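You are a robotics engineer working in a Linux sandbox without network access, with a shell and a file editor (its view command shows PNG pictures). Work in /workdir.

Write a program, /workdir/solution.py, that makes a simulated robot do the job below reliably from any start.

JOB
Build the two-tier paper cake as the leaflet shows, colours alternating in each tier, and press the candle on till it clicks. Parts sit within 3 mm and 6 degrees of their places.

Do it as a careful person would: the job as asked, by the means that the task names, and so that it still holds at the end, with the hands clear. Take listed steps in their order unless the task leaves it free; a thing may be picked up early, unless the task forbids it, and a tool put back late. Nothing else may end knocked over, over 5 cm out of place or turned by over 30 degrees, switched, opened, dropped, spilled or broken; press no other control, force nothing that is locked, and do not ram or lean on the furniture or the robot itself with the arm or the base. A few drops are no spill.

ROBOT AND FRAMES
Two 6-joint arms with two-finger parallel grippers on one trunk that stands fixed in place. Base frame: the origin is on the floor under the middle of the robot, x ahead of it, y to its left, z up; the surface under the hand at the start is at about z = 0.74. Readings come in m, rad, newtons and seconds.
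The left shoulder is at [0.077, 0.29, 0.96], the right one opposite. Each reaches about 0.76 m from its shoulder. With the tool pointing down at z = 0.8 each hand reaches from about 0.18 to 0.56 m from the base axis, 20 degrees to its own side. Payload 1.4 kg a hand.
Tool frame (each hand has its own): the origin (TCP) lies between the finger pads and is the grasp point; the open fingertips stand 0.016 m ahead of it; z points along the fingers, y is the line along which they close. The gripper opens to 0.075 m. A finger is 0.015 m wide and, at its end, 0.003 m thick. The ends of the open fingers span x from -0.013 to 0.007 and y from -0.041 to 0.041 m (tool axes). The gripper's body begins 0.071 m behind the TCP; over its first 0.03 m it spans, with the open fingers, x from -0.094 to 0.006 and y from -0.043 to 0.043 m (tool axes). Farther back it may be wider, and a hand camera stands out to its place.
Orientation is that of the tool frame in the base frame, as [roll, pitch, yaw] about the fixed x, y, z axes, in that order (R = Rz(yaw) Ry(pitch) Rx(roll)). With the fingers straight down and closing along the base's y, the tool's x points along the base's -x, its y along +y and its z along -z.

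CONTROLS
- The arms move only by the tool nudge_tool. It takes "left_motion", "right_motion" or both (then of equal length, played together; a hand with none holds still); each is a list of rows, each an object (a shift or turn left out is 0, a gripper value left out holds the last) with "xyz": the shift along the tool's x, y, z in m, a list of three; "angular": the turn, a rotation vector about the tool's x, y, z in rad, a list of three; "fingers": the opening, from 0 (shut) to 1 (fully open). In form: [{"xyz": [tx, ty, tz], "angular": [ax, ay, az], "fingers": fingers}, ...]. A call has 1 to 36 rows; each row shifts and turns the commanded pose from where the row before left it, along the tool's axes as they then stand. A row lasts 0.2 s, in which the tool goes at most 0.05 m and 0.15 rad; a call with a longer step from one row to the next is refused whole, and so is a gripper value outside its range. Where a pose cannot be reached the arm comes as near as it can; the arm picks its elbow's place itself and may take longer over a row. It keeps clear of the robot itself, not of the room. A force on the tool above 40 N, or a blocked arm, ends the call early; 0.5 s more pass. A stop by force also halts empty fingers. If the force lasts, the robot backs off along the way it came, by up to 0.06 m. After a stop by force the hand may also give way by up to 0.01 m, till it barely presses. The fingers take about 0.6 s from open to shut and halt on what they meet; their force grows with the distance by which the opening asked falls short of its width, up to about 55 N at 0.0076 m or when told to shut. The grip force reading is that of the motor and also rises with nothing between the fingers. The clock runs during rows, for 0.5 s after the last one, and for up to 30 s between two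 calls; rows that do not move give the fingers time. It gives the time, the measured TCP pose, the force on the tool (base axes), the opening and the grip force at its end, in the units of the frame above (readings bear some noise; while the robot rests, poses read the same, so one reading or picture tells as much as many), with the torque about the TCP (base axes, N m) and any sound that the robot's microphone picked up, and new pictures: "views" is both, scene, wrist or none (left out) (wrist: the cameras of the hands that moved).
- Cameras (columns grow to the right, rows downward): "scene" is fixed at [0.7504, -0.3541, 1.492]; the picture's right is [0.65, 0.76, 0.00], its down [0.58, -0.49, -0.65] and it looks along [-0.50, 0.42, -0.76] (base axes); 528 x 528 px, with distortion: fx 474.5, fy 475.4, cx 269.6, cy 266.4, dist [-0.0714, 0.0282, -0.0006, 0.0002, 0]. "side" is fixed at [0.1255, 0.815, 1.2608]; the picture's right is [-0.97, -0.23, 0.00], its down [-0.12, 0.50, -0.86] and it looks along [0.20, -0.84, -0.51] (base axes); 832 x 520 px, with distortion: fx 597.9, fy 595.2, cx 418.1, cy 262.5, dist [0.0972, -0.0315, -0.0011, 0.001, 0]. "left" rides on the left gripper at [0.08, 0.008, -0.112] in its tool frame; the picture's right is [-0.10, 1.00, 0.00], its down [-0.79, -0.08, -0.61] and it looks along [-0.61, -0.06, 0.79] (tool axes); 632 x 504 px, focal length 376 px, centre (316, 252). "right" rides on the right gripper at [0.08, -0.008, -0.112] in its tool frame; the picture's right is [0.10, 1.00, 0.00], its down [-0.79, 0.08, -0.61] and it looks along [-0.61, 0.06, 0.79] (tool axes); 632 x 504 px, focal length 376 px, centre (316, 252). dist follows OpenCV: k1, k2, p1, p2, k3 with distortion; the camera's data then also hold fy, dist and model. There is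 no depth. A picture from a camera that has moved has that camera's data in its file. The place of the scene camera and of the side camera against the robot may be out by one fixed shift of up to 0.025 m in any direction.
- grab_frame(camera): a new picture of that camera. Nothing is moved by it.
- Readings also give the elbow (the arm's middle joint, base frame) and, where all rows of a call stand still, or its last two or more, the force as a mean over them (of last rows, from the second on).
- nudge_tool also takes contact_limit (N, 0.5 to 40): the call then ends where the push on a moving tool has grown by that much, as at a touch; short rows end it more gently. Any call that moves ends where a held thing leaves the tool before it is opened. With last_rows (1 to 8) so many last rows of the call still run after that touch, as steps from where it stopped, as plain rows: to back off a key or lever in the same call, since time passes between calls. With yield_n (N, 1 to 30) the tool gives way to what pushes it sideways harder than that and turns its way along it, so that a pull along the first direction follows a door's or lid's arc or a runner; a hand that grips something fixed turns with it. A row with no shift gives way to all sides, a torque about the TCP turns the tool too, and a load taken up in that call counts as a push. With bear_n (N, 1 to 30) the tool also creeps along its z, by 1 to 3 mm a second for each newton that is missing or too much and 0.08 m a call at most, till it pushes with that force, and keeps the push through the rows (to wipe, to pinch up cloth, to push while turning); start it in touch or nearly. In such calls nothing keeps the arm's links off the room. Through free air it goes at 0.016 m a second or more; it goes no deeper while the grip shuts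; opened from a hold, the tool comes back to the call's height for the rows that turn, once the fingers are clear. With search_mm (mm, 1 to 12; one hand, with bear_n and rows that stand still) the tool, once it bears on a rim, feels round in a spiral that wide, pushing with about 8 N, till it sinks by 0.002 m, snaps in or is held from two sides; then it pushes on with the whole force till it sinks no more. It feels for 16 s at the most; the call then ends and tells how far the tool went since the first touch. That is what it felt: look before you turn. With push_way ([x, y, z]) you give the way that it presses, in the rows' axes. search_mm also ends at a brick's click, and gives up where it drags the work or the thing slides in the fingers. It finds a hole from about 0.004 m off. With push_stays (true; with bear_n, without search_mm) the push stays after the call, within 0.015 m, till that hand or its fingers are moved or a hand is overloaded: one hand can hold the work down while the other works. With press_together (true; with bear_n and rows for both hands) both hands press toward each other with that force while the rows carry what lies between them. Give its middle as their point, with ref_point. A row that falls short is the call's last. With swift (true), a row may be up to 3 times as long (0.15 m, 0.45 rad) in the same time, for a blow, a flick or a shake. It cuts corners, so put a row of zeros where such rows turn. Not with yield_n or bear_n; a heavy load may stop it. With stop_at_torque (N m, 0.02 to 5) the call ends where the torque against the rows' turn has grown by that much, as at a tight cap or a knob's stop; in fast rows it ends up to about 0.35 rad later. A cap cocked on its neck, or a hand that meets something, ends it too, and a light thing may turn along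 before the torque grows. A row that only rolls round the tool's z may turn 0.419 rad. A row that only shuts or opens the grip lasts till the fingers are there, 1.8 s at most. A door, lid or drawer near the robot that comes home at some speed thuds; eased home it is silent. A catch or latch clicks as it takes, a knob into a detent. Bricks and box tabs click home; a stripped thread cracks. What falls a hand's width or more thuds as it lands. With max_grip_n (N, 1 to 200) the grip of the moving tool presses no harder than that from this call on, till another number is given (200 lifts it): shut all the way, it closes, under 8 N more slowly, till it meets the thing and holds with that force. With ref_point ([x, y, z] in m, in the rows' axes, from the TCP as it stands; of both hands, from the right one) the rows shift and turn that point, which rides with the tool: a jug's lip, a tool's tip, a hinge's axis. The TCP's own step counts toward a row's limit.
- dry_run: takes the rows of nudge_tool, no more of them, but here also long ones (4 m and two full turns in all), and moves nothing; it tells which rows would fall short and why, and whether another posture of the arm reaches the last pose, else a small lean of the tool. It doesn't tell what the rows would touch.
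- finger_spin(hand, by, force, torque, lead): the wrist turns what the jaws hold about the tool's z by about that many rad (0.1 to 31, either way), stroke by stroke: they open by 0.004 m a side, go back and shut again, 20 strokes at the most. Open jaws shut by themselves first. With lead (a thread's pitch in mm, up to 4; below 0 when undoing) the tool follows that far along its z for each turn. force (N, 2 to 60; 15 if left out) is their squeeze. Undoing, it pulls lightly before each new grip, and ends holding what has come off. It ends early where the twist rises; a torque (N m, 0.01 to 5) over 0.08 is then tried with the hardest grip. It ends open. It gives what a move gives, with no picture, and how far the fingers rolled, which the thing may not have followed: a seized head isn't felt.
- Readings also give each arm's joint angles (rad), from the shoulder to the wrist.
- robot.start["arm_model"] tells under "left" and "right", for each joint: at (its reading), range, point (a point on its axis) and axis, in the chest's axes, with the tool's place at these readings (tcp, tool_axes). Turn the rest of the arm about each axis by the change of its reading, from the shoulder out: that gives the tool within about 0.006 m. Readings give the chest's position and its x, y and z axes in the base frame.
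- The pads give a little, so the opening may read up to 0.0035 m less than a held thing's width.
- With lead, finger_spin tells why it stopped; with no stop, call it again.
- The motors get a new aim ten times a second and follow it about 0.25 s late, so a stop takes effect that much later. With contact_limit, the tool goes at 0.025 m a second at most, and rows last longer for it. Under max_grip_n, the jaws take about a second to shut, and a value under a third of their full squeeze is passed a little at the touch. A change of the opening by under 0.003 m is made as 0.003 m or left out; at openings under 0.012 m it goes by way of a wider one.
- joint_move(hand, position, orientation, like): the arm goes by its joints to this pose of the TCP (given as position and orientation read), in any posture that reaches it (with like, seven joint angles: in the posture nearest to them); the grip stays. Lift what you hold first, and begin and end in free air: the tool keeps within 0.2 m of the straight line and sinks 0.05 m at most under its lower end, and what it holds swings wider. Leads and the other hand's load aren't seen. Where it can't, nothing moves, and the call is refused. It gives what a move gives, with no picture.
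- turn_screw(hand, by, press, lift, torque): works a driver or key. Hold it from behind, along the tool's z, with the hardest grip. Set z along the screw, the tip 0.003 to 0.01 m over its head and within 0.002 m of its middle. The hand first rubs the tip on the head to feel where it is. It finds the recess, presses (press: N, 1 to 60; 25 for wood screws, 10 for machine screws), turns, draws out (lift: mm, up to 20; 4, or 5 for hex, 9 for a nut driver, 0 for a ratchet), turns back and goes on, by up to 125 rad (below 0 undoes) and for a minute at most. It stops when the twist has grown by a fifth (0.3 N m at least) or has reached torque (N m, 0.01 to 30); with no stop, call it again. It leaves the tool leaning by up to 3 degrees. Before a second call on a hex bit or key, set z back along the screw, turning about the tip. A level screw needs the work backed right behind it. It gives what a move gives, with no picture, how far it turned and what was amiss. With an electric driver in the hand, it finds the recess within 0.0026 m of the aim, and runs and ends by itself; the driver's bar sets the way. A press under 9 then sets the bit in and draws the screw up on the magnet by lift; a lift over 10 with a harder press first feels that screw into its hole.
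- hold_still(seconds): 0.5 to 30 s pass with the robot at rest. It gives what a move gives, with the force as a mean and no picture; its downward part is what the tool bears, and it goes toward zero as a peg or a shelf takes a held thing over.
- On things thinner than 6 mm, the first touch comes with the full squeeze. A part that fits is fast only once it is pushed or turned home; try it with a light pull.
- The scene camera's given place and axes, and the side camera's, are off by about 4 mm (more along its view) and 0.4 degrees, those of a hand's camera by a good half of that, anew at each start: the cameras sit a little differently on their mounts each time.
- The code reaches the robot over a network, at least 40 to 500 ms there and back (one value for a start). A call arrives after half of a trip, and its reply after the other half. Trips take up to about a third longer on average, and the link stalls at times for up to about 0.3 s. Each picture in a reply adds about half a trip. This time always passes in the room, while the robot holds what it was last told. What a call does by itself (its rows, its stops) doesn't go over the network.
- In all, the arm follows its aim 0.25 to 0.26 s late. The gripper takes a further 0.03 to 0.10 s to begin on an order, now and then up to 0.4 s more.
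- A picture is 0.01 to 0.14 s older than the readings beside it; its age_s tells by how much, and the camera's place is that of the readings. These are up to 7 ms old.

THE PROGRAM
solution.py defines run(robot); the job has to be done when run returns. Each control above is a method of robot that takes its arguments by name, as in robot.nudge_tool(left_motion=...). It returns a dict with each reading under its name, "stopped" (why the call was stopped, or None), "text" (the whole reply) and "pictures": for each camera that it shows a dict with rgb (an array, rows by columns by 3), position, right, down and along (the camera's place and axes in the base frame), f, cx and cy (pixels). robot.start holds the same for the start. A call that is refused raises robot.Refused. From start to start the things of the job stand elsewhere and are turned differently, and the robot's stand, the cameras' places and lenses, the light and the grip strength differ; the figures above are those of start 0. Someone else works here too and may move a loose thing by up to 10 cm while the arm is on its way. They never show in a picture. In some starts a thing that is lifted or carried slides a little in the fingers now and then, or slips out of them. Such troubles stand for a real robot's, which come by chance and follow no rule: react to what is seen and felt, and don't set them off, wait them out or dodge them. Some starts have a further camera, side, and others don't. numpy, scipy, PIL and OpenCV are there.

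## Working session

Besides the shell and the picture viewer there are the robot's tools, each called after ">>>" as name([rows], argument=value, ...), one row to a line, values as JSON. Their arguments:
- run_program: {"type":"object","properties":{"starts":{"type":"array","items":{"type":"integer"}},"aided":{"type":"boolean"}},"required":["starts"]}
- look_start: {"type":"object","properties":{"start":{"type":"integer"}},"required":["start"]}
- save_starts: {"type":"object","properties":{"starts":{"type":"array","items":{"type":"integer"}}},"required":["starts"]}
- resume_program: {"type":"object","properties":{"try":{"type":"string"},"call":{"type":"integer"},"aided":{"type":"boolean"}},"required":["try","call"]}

Start 0 reads:
time_s: 0.0
left_position: [0.3028, 0.1412, 0.9648]
left_orientation: [3.14, 0.007, 3.133]
left_wrist_force: [-1.0, -0.3, 0.0]
left_moment: [-0.01, -0.02, 0.06]
left_finger_gap: 0.075
left_grasp_force: 0.1
left_joint angles: [0.51, 0.209, 0.0, 1.653, 1.272, 1.576, 0.499]
left_elbow: [0.125, 0.2631, 1.2179]
right_position: [0.2636, -0.0722, 1.0166]
right_orientation: [3.138, 0.005, -3.129]
right_wrist_force: [-0.7, 0.3, -0.3]
right_moment: [-0.03, 0.0, -0.01]
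right_finger_gap: 0.075
right_grasp_force: 0.1
right_joint angles: [0.745, 0.253, 0.0, 1.393, 1.489, 1.571, 0.735]
right_elbow: [0.1232, -0.2409, 1.216]
chest position: [0.0, 0.0, 0.9599]
chest axes: [[1.0, 0.0, 0.0], [0.0, 1.0, 0.0], [0.0, 0.0, 1.0]]
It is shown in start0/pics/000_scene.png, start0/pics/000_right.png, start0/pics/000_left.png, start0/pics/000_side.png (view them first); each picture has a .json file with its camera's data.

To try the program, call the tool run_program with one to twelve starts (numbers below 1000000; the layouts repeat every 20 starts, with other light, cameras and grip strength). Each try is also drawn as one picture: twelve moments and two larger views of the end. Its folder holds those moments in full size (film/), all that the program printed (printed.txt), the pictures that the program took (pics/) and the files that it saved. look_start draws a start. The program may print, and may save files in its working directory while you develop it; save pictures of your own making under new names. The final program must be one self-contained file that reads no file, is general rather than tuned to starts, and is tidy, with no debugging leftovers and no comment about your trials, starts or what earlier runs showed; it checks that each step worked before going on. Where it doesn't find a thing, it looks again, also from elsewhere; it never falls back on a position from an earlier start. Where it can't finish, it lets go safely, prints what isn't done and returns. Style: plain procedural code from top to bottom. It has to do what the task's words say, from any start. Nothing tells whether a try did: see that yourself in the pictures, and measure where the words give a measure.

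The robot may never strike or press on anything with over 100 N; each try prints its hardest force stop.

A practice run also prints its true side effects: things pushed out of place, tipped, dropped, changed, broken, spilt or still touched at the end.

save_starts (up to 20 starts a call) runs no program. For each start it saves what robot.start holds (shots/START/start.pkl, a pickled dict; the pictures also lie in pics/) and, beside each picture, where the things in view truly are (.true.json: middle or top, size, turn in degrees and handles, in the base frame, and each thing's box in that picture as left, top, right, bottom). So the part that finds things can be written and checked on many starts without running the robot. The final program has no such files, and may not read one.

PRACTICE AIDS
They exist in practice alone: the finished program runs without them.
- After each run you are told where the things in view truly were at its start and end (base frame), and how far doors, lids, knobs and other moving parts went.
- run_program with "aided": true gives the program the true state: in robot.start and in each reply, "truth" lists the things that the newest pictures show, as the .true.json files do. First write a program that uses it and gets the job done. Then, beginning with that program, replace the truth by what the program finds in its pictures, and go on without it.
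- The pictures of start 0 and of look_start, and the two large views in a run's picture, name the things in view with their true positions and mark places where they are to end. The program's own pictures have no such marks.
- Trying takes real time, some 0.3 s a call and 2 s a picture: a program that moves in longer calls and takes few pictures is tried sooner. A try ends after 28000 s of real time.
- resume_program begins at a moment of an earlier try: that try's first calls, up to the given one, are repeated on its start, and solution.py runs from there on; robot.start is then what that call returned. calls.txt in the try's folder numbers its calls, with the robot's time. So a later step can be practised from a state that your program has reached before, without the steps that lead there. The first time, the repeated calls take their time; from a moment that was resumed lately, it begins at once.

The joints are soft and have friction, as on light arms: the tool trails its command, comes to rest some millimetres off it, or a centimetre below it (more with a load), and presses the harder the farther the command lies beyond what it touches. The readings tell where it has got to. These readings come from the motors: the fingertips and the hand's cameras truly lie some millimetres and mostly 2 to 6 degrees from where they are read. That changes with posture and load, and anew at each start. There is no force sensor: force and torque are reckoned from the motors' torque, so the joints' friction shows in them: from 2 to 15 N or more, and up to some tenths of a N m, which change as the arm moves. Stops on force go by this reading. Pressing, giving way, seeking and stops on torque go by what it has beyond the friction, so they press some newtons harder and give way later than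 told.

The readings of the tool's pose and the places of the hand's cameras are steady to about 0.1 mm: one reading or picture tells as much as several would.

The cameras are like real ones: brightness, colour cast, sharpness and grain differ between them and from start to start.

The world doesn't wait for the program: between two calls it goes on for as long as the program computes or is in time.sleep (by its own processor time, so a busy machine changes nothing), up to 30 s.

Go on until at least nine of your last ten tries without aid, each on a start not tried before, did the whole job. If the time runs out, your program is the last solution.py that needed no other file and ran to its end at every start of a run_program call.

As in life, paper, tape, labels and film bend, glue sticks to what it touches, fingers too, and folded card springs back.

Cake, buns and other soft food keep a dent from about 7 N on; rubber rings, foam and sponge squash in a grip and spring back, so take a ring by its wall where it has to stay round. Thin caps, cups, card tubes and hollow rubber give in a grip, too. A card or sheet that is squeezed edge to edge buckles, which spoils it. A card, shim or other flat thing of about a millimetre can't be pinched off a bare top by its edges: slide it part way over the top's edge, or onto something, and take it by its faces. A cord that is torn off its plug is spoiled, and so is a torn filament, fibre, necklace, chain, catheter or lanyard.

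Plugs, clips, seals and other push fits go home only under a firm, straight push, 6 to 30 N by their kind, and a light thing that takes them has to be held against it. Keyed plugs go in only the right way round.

```bash
cd /workdir; ls -laR . | head -50; cat start0/pics/*.json; nproc; free -g; python3 -c "import cv2, scipy, numpy; print(cv2.__version__, scipy.__version__, numpy.__version__)"
```

```text
.:
total 16
drwxr-xr-x  4 agent agent 4096 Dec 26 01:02 .
drwxr-xr-x 22 root  root  4096 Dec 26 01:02 ..
drwxr-xr-x  2 agent agent 4096 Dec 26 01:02 pics
drwxr-xr-x  3 agent agent 4096 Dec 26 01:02 start0

./pics:
total 8
drwxr-xr-x 2 agent agent 4096 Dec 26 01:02 .
drwxr-xr-x 4 agent agent 4096 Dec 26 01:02 ..

./start0:
total 12
drwxr-xr-x 3 agent agent 4096 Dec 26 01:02 .
drwxr-xr-x 4 agent agent 4096 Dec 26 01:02 ..
drwxr-xr-x 2 agent agent 4096 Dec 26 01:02 pics

./start0/pics:
total 1844
drwxr-xr-x 2 agent agent   4096 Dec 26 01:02 .
drwxr-xr-x 3 agent agent   4096 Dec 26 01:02 ..
-rw-r--r-- 1 agent agent    198 Jan  1  1970 000_left.json
-rw-r--r-- 1 agent agent 425079 Jan  1  1970 000_left.png
-rw-r--r-- 1 agent agent    198 Jan  1  1970 000_right.json
-rw-r--r-- 1 agent agent 448374 Jan  1  1970 000_right.png
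-rw-r--r-- 1 agent agent    274 Jan  1  1970 000_scene.json
-rw-r--r-- 1 agent agent 410305 Jan  1  1970 000_scene.png
-rw-r--r-- 1 agent agent    274 Jan  1  1970 000_side.json
-rw-r--r-- 1 agent agent 571133 Jan  1  1970 000_side.png
{"position": [0.2219, 0.1498, 1.0756], "right": [0.1053, 0.9945, 0.0044], "down": [0.782, -0.0855, 0.6174], "along": [0.6144, -0.0616, -0.7866], "f": 375.6, "cx": 316.0, "cy": 252.0, "age_s": 0.051}{"position": [0.1831, -0.0809, 1.1287], "right": [-0.1099, 0.994, 0.0047], "down": [0.7828, 0.0837, 0.6166], "along": [0.6125, 0.0714, -0.7873], "f": 375.6, "cx": 316.0, "cy": 252.0, "age_s": 0.034}{"position": [0.7504, -0.3541, 1.492], "right": [0.6457, 0.7636, 0.0], "down": [0.5781, -0.4888, -0.6534], "along": [-0.499, 0.4219, -0.757], "f": 474.5, "cx": 269.6, "cy": 266.4, "fy": 475.4, "dist": [-0.0714, 0.0282, -0.0006, 0.0002, 0], "model": "radial", "age_s": 0.037}{"position": [0.1255, 0.815, 1.2608], "right": [-0.9729, -0.2311, 0.0], "down": [-0.1179, 0.4965, -0.86], "along": [0.1987, -0.8367, -0.5103], "f": 597.9, "cx": 418.1, "cy": 262.5, "fy": 595.2, "dist": [0.0972, -0.0315, -0.0011, 0.001, 0], "model": "radial", "age_s": 0.039}2
               total        used        free      shared  buff/cache   available
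Mem:               3           0           3           0           0           3
Swap:              0           0           0
4.12.0 1.16.1 2.3.5
```

View /workdir/start0/pics/000_scene.png

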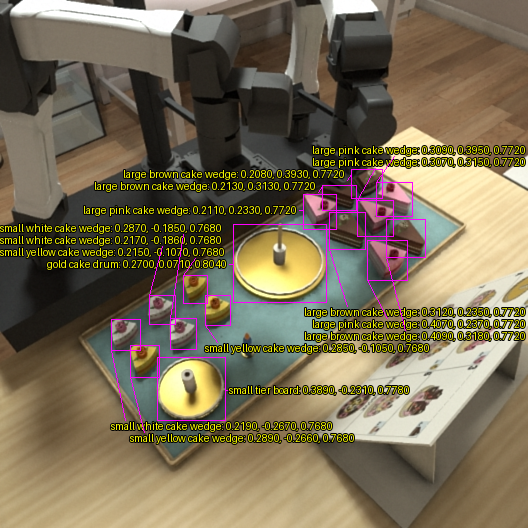

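View /workdir/start0/pics/000_right.png

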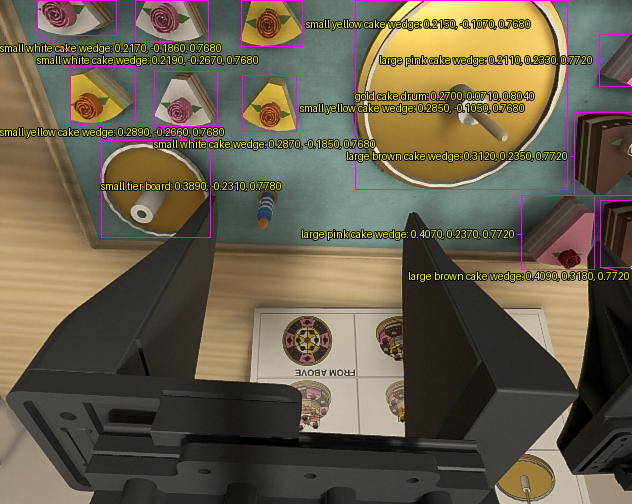

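View /workdir/start0/pics/000_left.png

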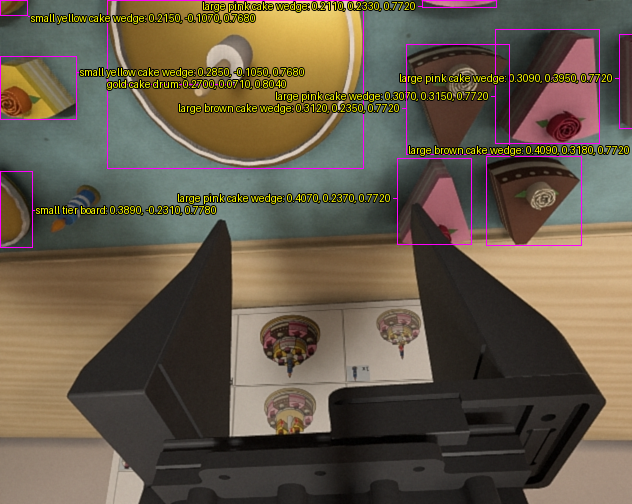

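View /workdir/start0/pics/000_side.png

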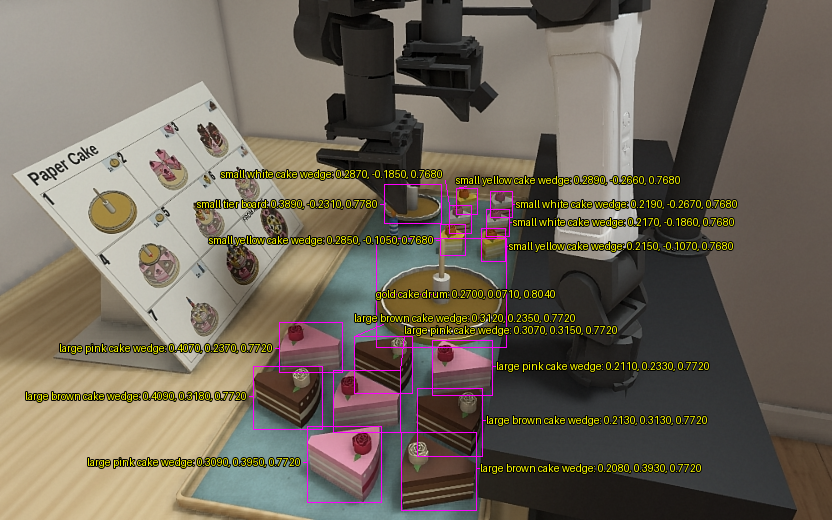

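>>> save_starts(starts=[0,1,2,3,4,5,6,7,8,9,10,11,12,13,14,15,16,17,18,19])

```text
shots/0: start.pkl, pics/000_scene.true.json, pics/000_right.true.json, pics/000_left.true.json, pics/000_side.true.json
shots/1: start.pkl, pics/000_scene.true.json, pics/000_right.true.json, pics/000_left.true.json, pics/000_side.true.json
shots/2: start.pkl, pics/000_scene.true.json, pics/000_right.true.json, pics/000_left.true.json, pics/000_side.true.json
shots/3: start.pkl, pics/000_scene.true.json, pics/000_right.true.json, pics/000_left.true.json, pics/000_side.true.json
shots/4: start.pkl, pics/000_scene.true.json, pics/000_right.true.json, pics/000_left.true.json, pics/000_side.true.json
shots/5: start.pkl, pics/000_scene.true.json, pics/000_right.true.json, pics/000_left.true.json, pics/000_side.true.json
shots/6: start.pkl, pics/000_scene.true.json, pics/000_right.true.json, pics/000_left.true.json, pics/000_side.true.json
shots/7: start.pkl, pics/000_scene.true.json, pics/000_right.true.json, pics/000_left.true.json, pics/000_side.true.json
shots/8: start.pkl, pics/000_scene.true.json, pics/000_right.true.json, pics/000_left.true.json, pics/000_side.true.json
shots/9: start.pkl, pics/000_scene.true.json, pics/000_right.true.json, pics/000_left.true.json, pics/000_side.true.json
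shots/10: start.pkl, pics/000_scene.true.json, pics/000_right.true.json, pics/000_left.true.json, pics/000_side.true.json
shots/11: start.pkl, pics/000_scene.true.json, pics/000_right.true.json, pics/000_left.true.json, pics/000_side.true.json
shots/12: start.pkl, pics/000_scene.true.json, pics/000_right.true.json, pics/000_left.true.json, pics/000_side.true.json
shots/13: start.pkl, pics/000_scene.true.json, pics/000_right.true.json, pics/000_left.true.json, pics/000_side.true.json
shots/14: start.pkl, pics/000_scene.true.json, pics/000_right.true.json, pics/000_left.true.json, pics/000_side.true.json
shots/15: start.pkl, pics/000_scene.true.json, pics/000_right.true.json, pics/000_left.true.json, pics/000_side.true.json
shots/16: start.pkl, pics/000_scene.true.json, pics/000_right.true.json, pics/000_left.true.json, pics/000_side.true.json
shots/17: start.pkl, pics/000_scene.true.json, pics/000_right.true.json, pics/000_left.true.json, pics/000_side.true.json
shots/18: start.pkl, pics/000_scene.true.json, pics/000_right.true.json, pics/000_left.true.json, pics/000_side.true.json
shots/19: start.pkl, pics/000_scene.true.json, pics/000_right.true.json, pics/000_left.true.json, pics/000_side.true.json
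```

```bash
cd /workdir; ls shots/0 shots/0/pics; cat shots/0/pics/000_scene.true.json; echo; python3 -c "
import pickle
d=pickle.load(open('shots/0/start.pkl','rb'))
for k,v in d.items():
    if k=='pictures':
        for c,p in v.items():
            print(c,{a:(b.shape if a=='rgb' else b) for a,b in p.items()})
    else: print(k,repr(v))
"
```

```text
shots/0:
pics
start.pkl

shots/0/pics:
000_left.json
000_left.png
000_left.true.json
000_right.json
000_right.png
000_right.true.json
000_scene.json
000_scene.png
000_scene.true.json
000_side.json
000_side.png
000_side.true.json
{"time_s": 0.0, "things": [{"name": "gold cake drum", "centre": [0.27, 0.071, 0.804], "size": [0.194, 0.194, 0.118], "yaw": 4.0, "tilt": 0, "foot_top_z": [0.745, 0.863], "box": [233, 224, 326, 302]}, {"name": "large pink cake wedge", "centre": [0.211, 0.233, 0.772], "size": [0.073, 0.065, 0.054], "yaw": 1.0, "tilt": 0, "foot_top_z": [0.745, 0.799], "box": [303, 194, 336, 229]}, {"name": "large brown cake wedge", "centre": [0.213, 0.313, 0.772], "size": [0.073, 0.065, 0.054], "yaw": -179.0, "tilt": 0, "foot_top_z": [0.745, 0.799], "box": [322, 185, 356, 210]}, {"name": "large pink cake wedge", "centre": [0.307, 0.315, 0.772], "size": [0.073, 0.065, 0.054], "yaw": 1.0, "tilt": 0, "foot_top_z": [0.745, 0.799], "box": [357, 200, 393, 236]}, {"name": "large brown cake wedge", "centre": [0.208, 0.393, 0.772], "size": [0.073, 0.065, 0.054], "yaw": 1.0, "tilt": 0, "foot_top_z": [0.745, 0.799], "box": [351, 169, 382, 198]}, {"name": "large pink cake wedge", "centre": [0.309, 0.395, 0.772], "size": [0.073, 0.065, 0.054], "yaw": -179.0, "tilt": 0, "foot_top_z": [0.745, 0.799], "box": [376, 182, 412, 216]}, {"name": "large brown cake wedge", "centre": [0.312, 0.235, 0.772], "size": [0.073, 0.065, 0.054], "yaw":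 -179.0, "tilt": 0, "foot_top_z": [0.745, 0.799], "box": [329, 212, 365, 249]}, {"name": "large pink cake wedge", "centre": [0.407, 0.237, 0.772], "size": [0.073, 0.065, 0.054], "yaw": 1.0, "tilt": 0, "foot_top_z": [0.745, 0.799], "box": [367, 240, 407, 280]}, {"name": "large brown cake wedge", "centre": [0.409, 0.318, 0.772], "size": [0.073, 0.065, 0.054], "yaw": -179.0, "tilt": 0, "foot_top_z": [0.745, 0.799], "box": [386, 219, 425, 257]}, {"name": "small tier board", "centre": [0.389, -0.231, 0.778], "size": [0.113, 0.113, 0.051], "yaw": -89.0, "tilt": 0, "foot_top_z": [0.753, 0.804], "box": [157, 357, 225, 420]}, {"name": "small yellow cake wedge", "centre": [0.215, -0.107, 0.768], "size": [0.04, 0.051, 0.046], "yaw": 10.0, "tilt": 0, "foot_top_z": [0.745, 0.791], "box": [183, 275, 207, 303]}, {"name": "small white cake wedge", "centre": [0.217, -0.186, 0.768], "size": [0.04, 0.051, 0.046], "yaw": -6.0, "tilt": 0, "foot_top_z": [0.745, 0.791], "box": [149, 295, 175, 324]}, {"name": "small yellow cake wedge", "centre": [0.285, -0.105, 0.768], "size": [0.04, 0.051, 0.046], "yaw": -10.0, "tilt": 0, "foot_top_z": [0.745, 0.791], "box": [205, 295, 230, 325]}, {"name": "small white cake wedge", "centre": [0.219, -0.267, 0.768], "size": [0.04, 0.051, 0.046], "yaw": 7.0, "tilt": 0, "foot_top_z": [0.745, 0.791], "box": [111, 319, 140, 350]}, {"name": "small yellow cake wedge", "centre": [0.289, -0.266, 0.768], "size": [0.04, 0.051, 0.046], "yaw": 13.0, "tilt": 0, "foot_top_z": [0.745, 0.791], "box": [130, 345, 159, 377]}, {"name": "small white cake wedge", "centre": [0.287, -0.185, 0.768], "size": [0.04, 0.051, 0.046], "yaw": -3.0, "tilt": 0, "foot_top_z": [0.745, 0.791], "box": [170, 318, 196, 349]}]}
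stopped None
text 'time_s: 0.0\nleft_position: [0.3028, 0.1412, 0.9648]\nleft_orientation: [3.14, 0.007, 3.133]\nleft_wrist_force: [-1.0, -0.3, 0.0]\nleft_moment: [-0.01, -0.02, 0.06]\nleft_finger_gap: 0.075\nleft_grasp_force: 0.1\nleft_joint angles: [0.51, 0.209, 0.0, 1.653, 1.272, 1.576, 0.499]\nleft_elbow: [0.125, 0.2631, 1.2179]\nright_position: [0.2636, -0.0722, 1.0166]\nright_orientation: [3.138, 0.005, -3.129]\nright_wrist_force: [-0.7, 0.3, -0.3]\nright_moment: [-0.03, 0.0, -0.01]\nright_finger_gap: 0.075\nright_grasp_force: 0.1\nright_joint angles: [0.745, 0.253, 0.0, 1.393, 1.489, 1.571, 0.735]\nright_elbow: [0.1232, -0.2409, 1.216]\nchest position: [0.0, 0.0, 0.9599]\nchest axes: [[1.0, 0.0, 0.0], [0.0, 1.0, 0.0], [0.0, 0.0, 1.0]]'
time_s 0.0
left_position [0.3028, 0.1412, 0.9648]
left_orientation [3.14, 0.007, 3.133]
left_wrist_force [-1.0, -0.3, 0.0]
left_moment [-0.01, -0.02, 0.06]
left_finger_gap 0.075
left_grasp_force 0.1
left_joint angles [0.51, 0.209, 0.0, 1.653, 1.272, 1.576, 0.499]
left_elbow [0.125, 0.2631, 1.2179]
right_position [0.2636, -0.0722, 1.0166]
right_orientation [3.138, 0.005, -3.129]
right_wrist_force [-0.7, 0.3, -0.3]
right_moment [-0.03, 0.0, -0.01]
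right_finger_gap 0.075
right_grasp_force 0.1
right_joint angles [0.745, 0.253, 0.0, 1.393, 1.489, 1.571, 0.735]
right_elbow [0.1232, -0.2409, 1.216]
chest position [0.0, 0.0, 0.9599]
chest axes [[1.0, 0.0, 0.0], [0.0, 1.0, 0.0], [0.0, 0.0, 1.0]]
scene {'position': array([ 0.7504, -0.3541,  1.492 ]), 'right': array([0.6457, 0.7636, 0.    ]), 'down': array([ 0.5781, -0.4888, -0.6534]), 'along': array([-0.499 ,  0.4219, -0.757 ]), 'f': 474.5, 'cx': 269.6, 'cy': 266.4, 'fy': 475.4, 'dist': array([-0.0714,  0.0282, -0.0006,  0.0002,  0.    ]), 'model': 'radial', 'age_s': 0.037, 'rgb': (528, 528, 3)}
right {'position': array([ 0.1831, -0.0809,  1.1287]), 'right': array([-0.1099,  0.994 ,  0.0047]), 'down': array([0.7828, 0.0837, 0.6166]), 'along': array([ 0.6125,  0.0714, -0.7873]), 'f': 375.6, 'cx': 316.0, 'cy': 252.0, 'age_s': 0.034, 'rgb': (504, 632, 3)}
left {'position': array([0.2219, 0.1498, 1.0756]), 'right': array([0.1053, 0.9945, 0.0044]), 'down': array([ 0.782 , -0.0855,  0.6174]), 'along': array([ 0.6144, -0.0616, -0.7866]), 'f': 375.6, 'cx': 316.0, 'cy': 252.0, 'age_s': 0.051, 'rgb': (504, 632, 3)}
side {'position': array([0.1255, 0.815 , 1.2608]), 'right': array([-0.9729, -0.2311,  0.    ]), 'down': array([-0.1179,  0.4965, -0.86  ]), 'along': array([ 0.1987, -0.8367, -0.5103]), 'f': 597.9, 'cx': 418.1, 'cy': 262.5, 'fy': 595.2, 'dist': array([ 0.0972, -0.0315, -0.0011,  0.001 ,  0.    ]), 'model': 'radial', 'age_s': 0.039, 'rgb': (520, 832, 3)}
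arm_model {'left': {'at': [0.50946, 0.20944, 0.0, 1.65318, 1.27322, 1.57621, 0.50004], 'range': [[-2.58309, 3.01942], [-1.53589, 2.05949], [0.0, 0.0], [0.03491, 3.05433], [-1.53589, 1.53589], [0.03491, 3.10669], [-2.05949, 2.05949]], 'point': [[0.06, 0.3, -0.0409], [0.0774, 0.2902, 0.0], [0.0774, 0.2902, 0.0], [0.1254, 0.2635, 0.2582], [0.3453, 0.1406, 0.2452], [0.3801, 0.1212, 0.1714], [0.3459, 0.1405, 0.1359]], 'axis': [[0.0, 0.0, -1.0], [0.4877, 0.873, 0.0], [0.0, 0.0, 0.0], [0.4877, 0.873, 0.0], [0.4877, 0.873, 0.0], [0.873, -0.4877, 0.0058], [-0.0077, -0.0019, 1.0]], 'slides': [False, False, False, False, False, False, False], 'tcp': [0.3029, 0.1412, 0.0046], 'tool_axes': [[-0.9999, 0.0095, -0.0077], [0.0095, 1.0, 0.002], [0.0077, 0.0019, -1.0]]}, 'right': {'at': [0.74543, 0.2536, 0.0, 1.39207, 1.48911, 1.57149, 0.73409], 'range': [[-2.58309, 3.01942], [-1.53589, 2.05949], [0.0, 0.0], [0.03491, 3.05433], [-1.53589, 1.53589], [0.03491, 3.10669], [-2.05949, 2.05949]], 'point': [[0.06, -0.3, -0.0409], [0.0747, -0.2864, 0.0], [0.0747, -0.2864, 0.0], [0.1234, -0.2415, 0.2556], [0.3062, -0.0727, 0.2971], [0.3356, -0.0456, 0.2233], [0.3068, -0.0723, 0.1878]], 'axis': [[0.0, 0.0, 1.0], [-0.6783, 0.7348, 0.0], [0.0, 0.0, 0.0], [-0.6783, 0.7348, 0.0], [-0.6783, 0.7348, 0.0], [-0.7348, -0.6783, -0.0068], [0.0054, 0.0041, -1.0]], 'slides': [False, False, False, False, False, False, False], 'tcp': [0.2635, -0.0722, 0.0565], 'tool_axes': [[-0.9999, -0.0114, -0.0055], [-0.0114, 0.9999, 0.004], [0.0054, 0.0041, -1.0]]}}
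```

```bash
cd /workdir; mkdir -p dev tmp; cat > dev/mont.py <<'E'
import pickle,cv2,numpy as np,sys
for cam in ['scene','side']:
  for part in range(2):
    ims=[]
    for s in range(part*10,part*10+10):
        d=pickle.load(open(f'shots/{s}/start.pkl','rb'))
        if cam not in d['pictures']: continue
        p=d['pictures'][cam]
        im=cv2.resize(p['rgb'][:,:,::-1],(480,int(480*p['rgb'].shape[0]/p['rgb'].shape[1])))
        c=np.zeros((480,480,3),np.uint8); c[:im.shape[0]]=im[:480]
        cv2.putText(c,str(s),(5,25),0,0.8,(0,255,0),2)
        ims.append(c)
        print(s,cam,p['rgb'].shape,p['position'],p['along'],p['f'])
    while len(ims)%4: ims.append(np.zeros((480,480,3),np.uint8))
    cv2.imwrite(f'tmp/{cam}{part}.png',np.vstack([np.hstack(ims[i:i+4]) for i in range(0,len(ims),4)]))
E
python3 dev/mont.py
```

```text
0 scene (528, 528, 3) [ 0.7504 -0.3541  1.492 ] [-0.499   0.4219 -0.757 ] 474.5
1 scene (528, 528, 3) [0.8243 0.5236 1.6268] [-0.4487 -0.3906 -0.8038] 508.3
2 scene (528, 528, 3) [0.7422 0.6873 1.4226] [-0.3633 -0.6596 -0.6579] 540.8
3 scene (528, 528, 3) [ 0.683  -0.3335  1.5551] [-0.3975  0.4359 -0.8075] 497.0
4 scene (528, 528, 3) [0.7467 0.6666 1.3643] [-0.521  -0.6226 -0.5839] 490.8
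5 scene (528, 528, 3) [-0.2347  0.9967  1.5634] [ 0.465  -0.663  -0.5867] 663.9
6 scene (528, 528, 3) [0.0371 0.0197 1.4723] [ 0.5411  0.1288 -0.8311] 261.4
7 scene (528, 528, 3) [0.6595 0.6305 1.5921] [-0.3294 -0.49   -0.807 ] 522.0
8 scene (528, 528, 3) [0.2536 0.8227 1.3975] [ 0.0249 -0.7503 -0.6606] 548.7
9 scene (528, 528, 3) [0.7283 0.618  1.3505] [-0.4297 -0.6873 -0.5857] 499.7
10 scene (528, 528, 3) [0.8071 0.3416 1.5861] [-0.4992 -0.252  -0.829 ] 489.0
11 scene (528, 528, 3) [0.7198 0.4447 1.5346] [-0.4852 -0.452  -0.7485] 463.1
12 scene (528, 528, 3) [0.6474 0.5747 1.6115] [-0.2898 -0.4928 -0.8205] 533.1
13 scene (528, 528, 3) [0.4348 0.771  1.5275] [ 0.1179 -0.6694 -0.7335] 521.7
14 scene (528, 528, 3) [0.5124 0.7839 1.3591] [-0.0986 -0.7857 -0.6107] 545.9
15 scene (528, 528, 3) [0.2083 0.7716 1.3418] [ 0.2508 -0.7645 -0.5939] 576.9
16 scene (528, 528, 3) [0.6862 0.6956 1.4075] [-0.4313 -0.6181 -0.6572] 521.5
17 scene (528, 528, 3) [ 0.7736 -0.2873  1.5878] [-0.4576  0.3496 -0.8175] 511.1
18 scene (528, 528, 3) [0.8115 0.4735 1.5431] [-0.5183 -0.4186 -0.7457] 494.0
19 scene (528, 528, 3) [0.3001 0.6241 1.6255] [ 0.1756 -0.5733 -0.8003] 536.5
0 side (520, 832, 3) [0.1255 0.815  1.2608] [ 0.1987 -0.8367 -0.5103] 597.9
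1 side (520, 832, 3) [-0.122   0.8139  1.0624] [ 0.5977 -0.7571 -0.2637] 685.8
2 side (520, 832, 3) [0.0699 1.1604 1.2238] [ 0.297  -0.8972 -0.3268] 685.8
3 side (520, 832, 3) [-0.1006  0.8012  1.1289] [ 0.4881 -0.8081 -0.3297] 651.2
4 side (520, 832, 3) [0.1166 0.8716 1.2256] [ 0.1862 -0.8727 -0.4514] 623.2
5 side (520, 832, 3) [0.2729 0.9702 1.1212] [ 0.112  -0.9303 -0.3492] 685.8
6 side (520, 832, 3) [0.5977 0.8755 1.2657] [-0.1613 -0.8545 -0.4937] 636.1
7 side (520, 832, 3) [0.204  0.9082 1.09  ] [ 0.2891 -0.911  -0.2941] 629.2
8 side (520, 832, 3) [ 0.0878 -0.0365  1.7357] [ 0.2163  0.1002 -0.9712] 626.2
9 side (520, 832, 3) [0.2238 0.7709 1.065 ] [ 0.254  -0.9334 -0.2534] 658.8
10 side (520, 832, 3) [0.3273 0.913  1.0815] [ 0.0324 -0.9539 -0.2984] 685.8
11 side (520, 832, 3) [ 0.0436 -0.1214  1.7145] [ 0.2345  0.1615 -0.9586] 639.7
12 side (520, 832, 3) [0.2066 0.8769 1.2525] [ 0.2233 -0.8529 -0.4719] 630.6
13 side (520, 832, 3) [0.2098 2.0918 1.6392] [ 0.1538 -0.9206 -0.3589] 685.8
14 side (520, 832, 3) [-0.0662  0.7197  1.0918] [ 0.5856 -0.7632 -0.2731] 685.8
15 side (520, 832, 3) [-0.2758  1.4324  1.3416] [ 0.4587 -0.8395 -0.2913] 685.8
16 side (520, 832, 3) [0.1454 0.8675 1.2464] [ 0.2461 -0.8313 -0.4983] 597.9
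17 side (520, 832, 3) [0.0638 0.8801 1.2208] [ 0.3399 -0.8307 -0.4409] 650.9
18 side (520, 832, 3) [-9.000e-04  8.274e-01  1.082e+00] [ 0.4581 -0.8356 -0.303 ] 685.8
19 side (520, 832, 3) [0.1131 1.2282 1.1458] [ 0.2984 -0.9256 -0.233 ] 685.8
```

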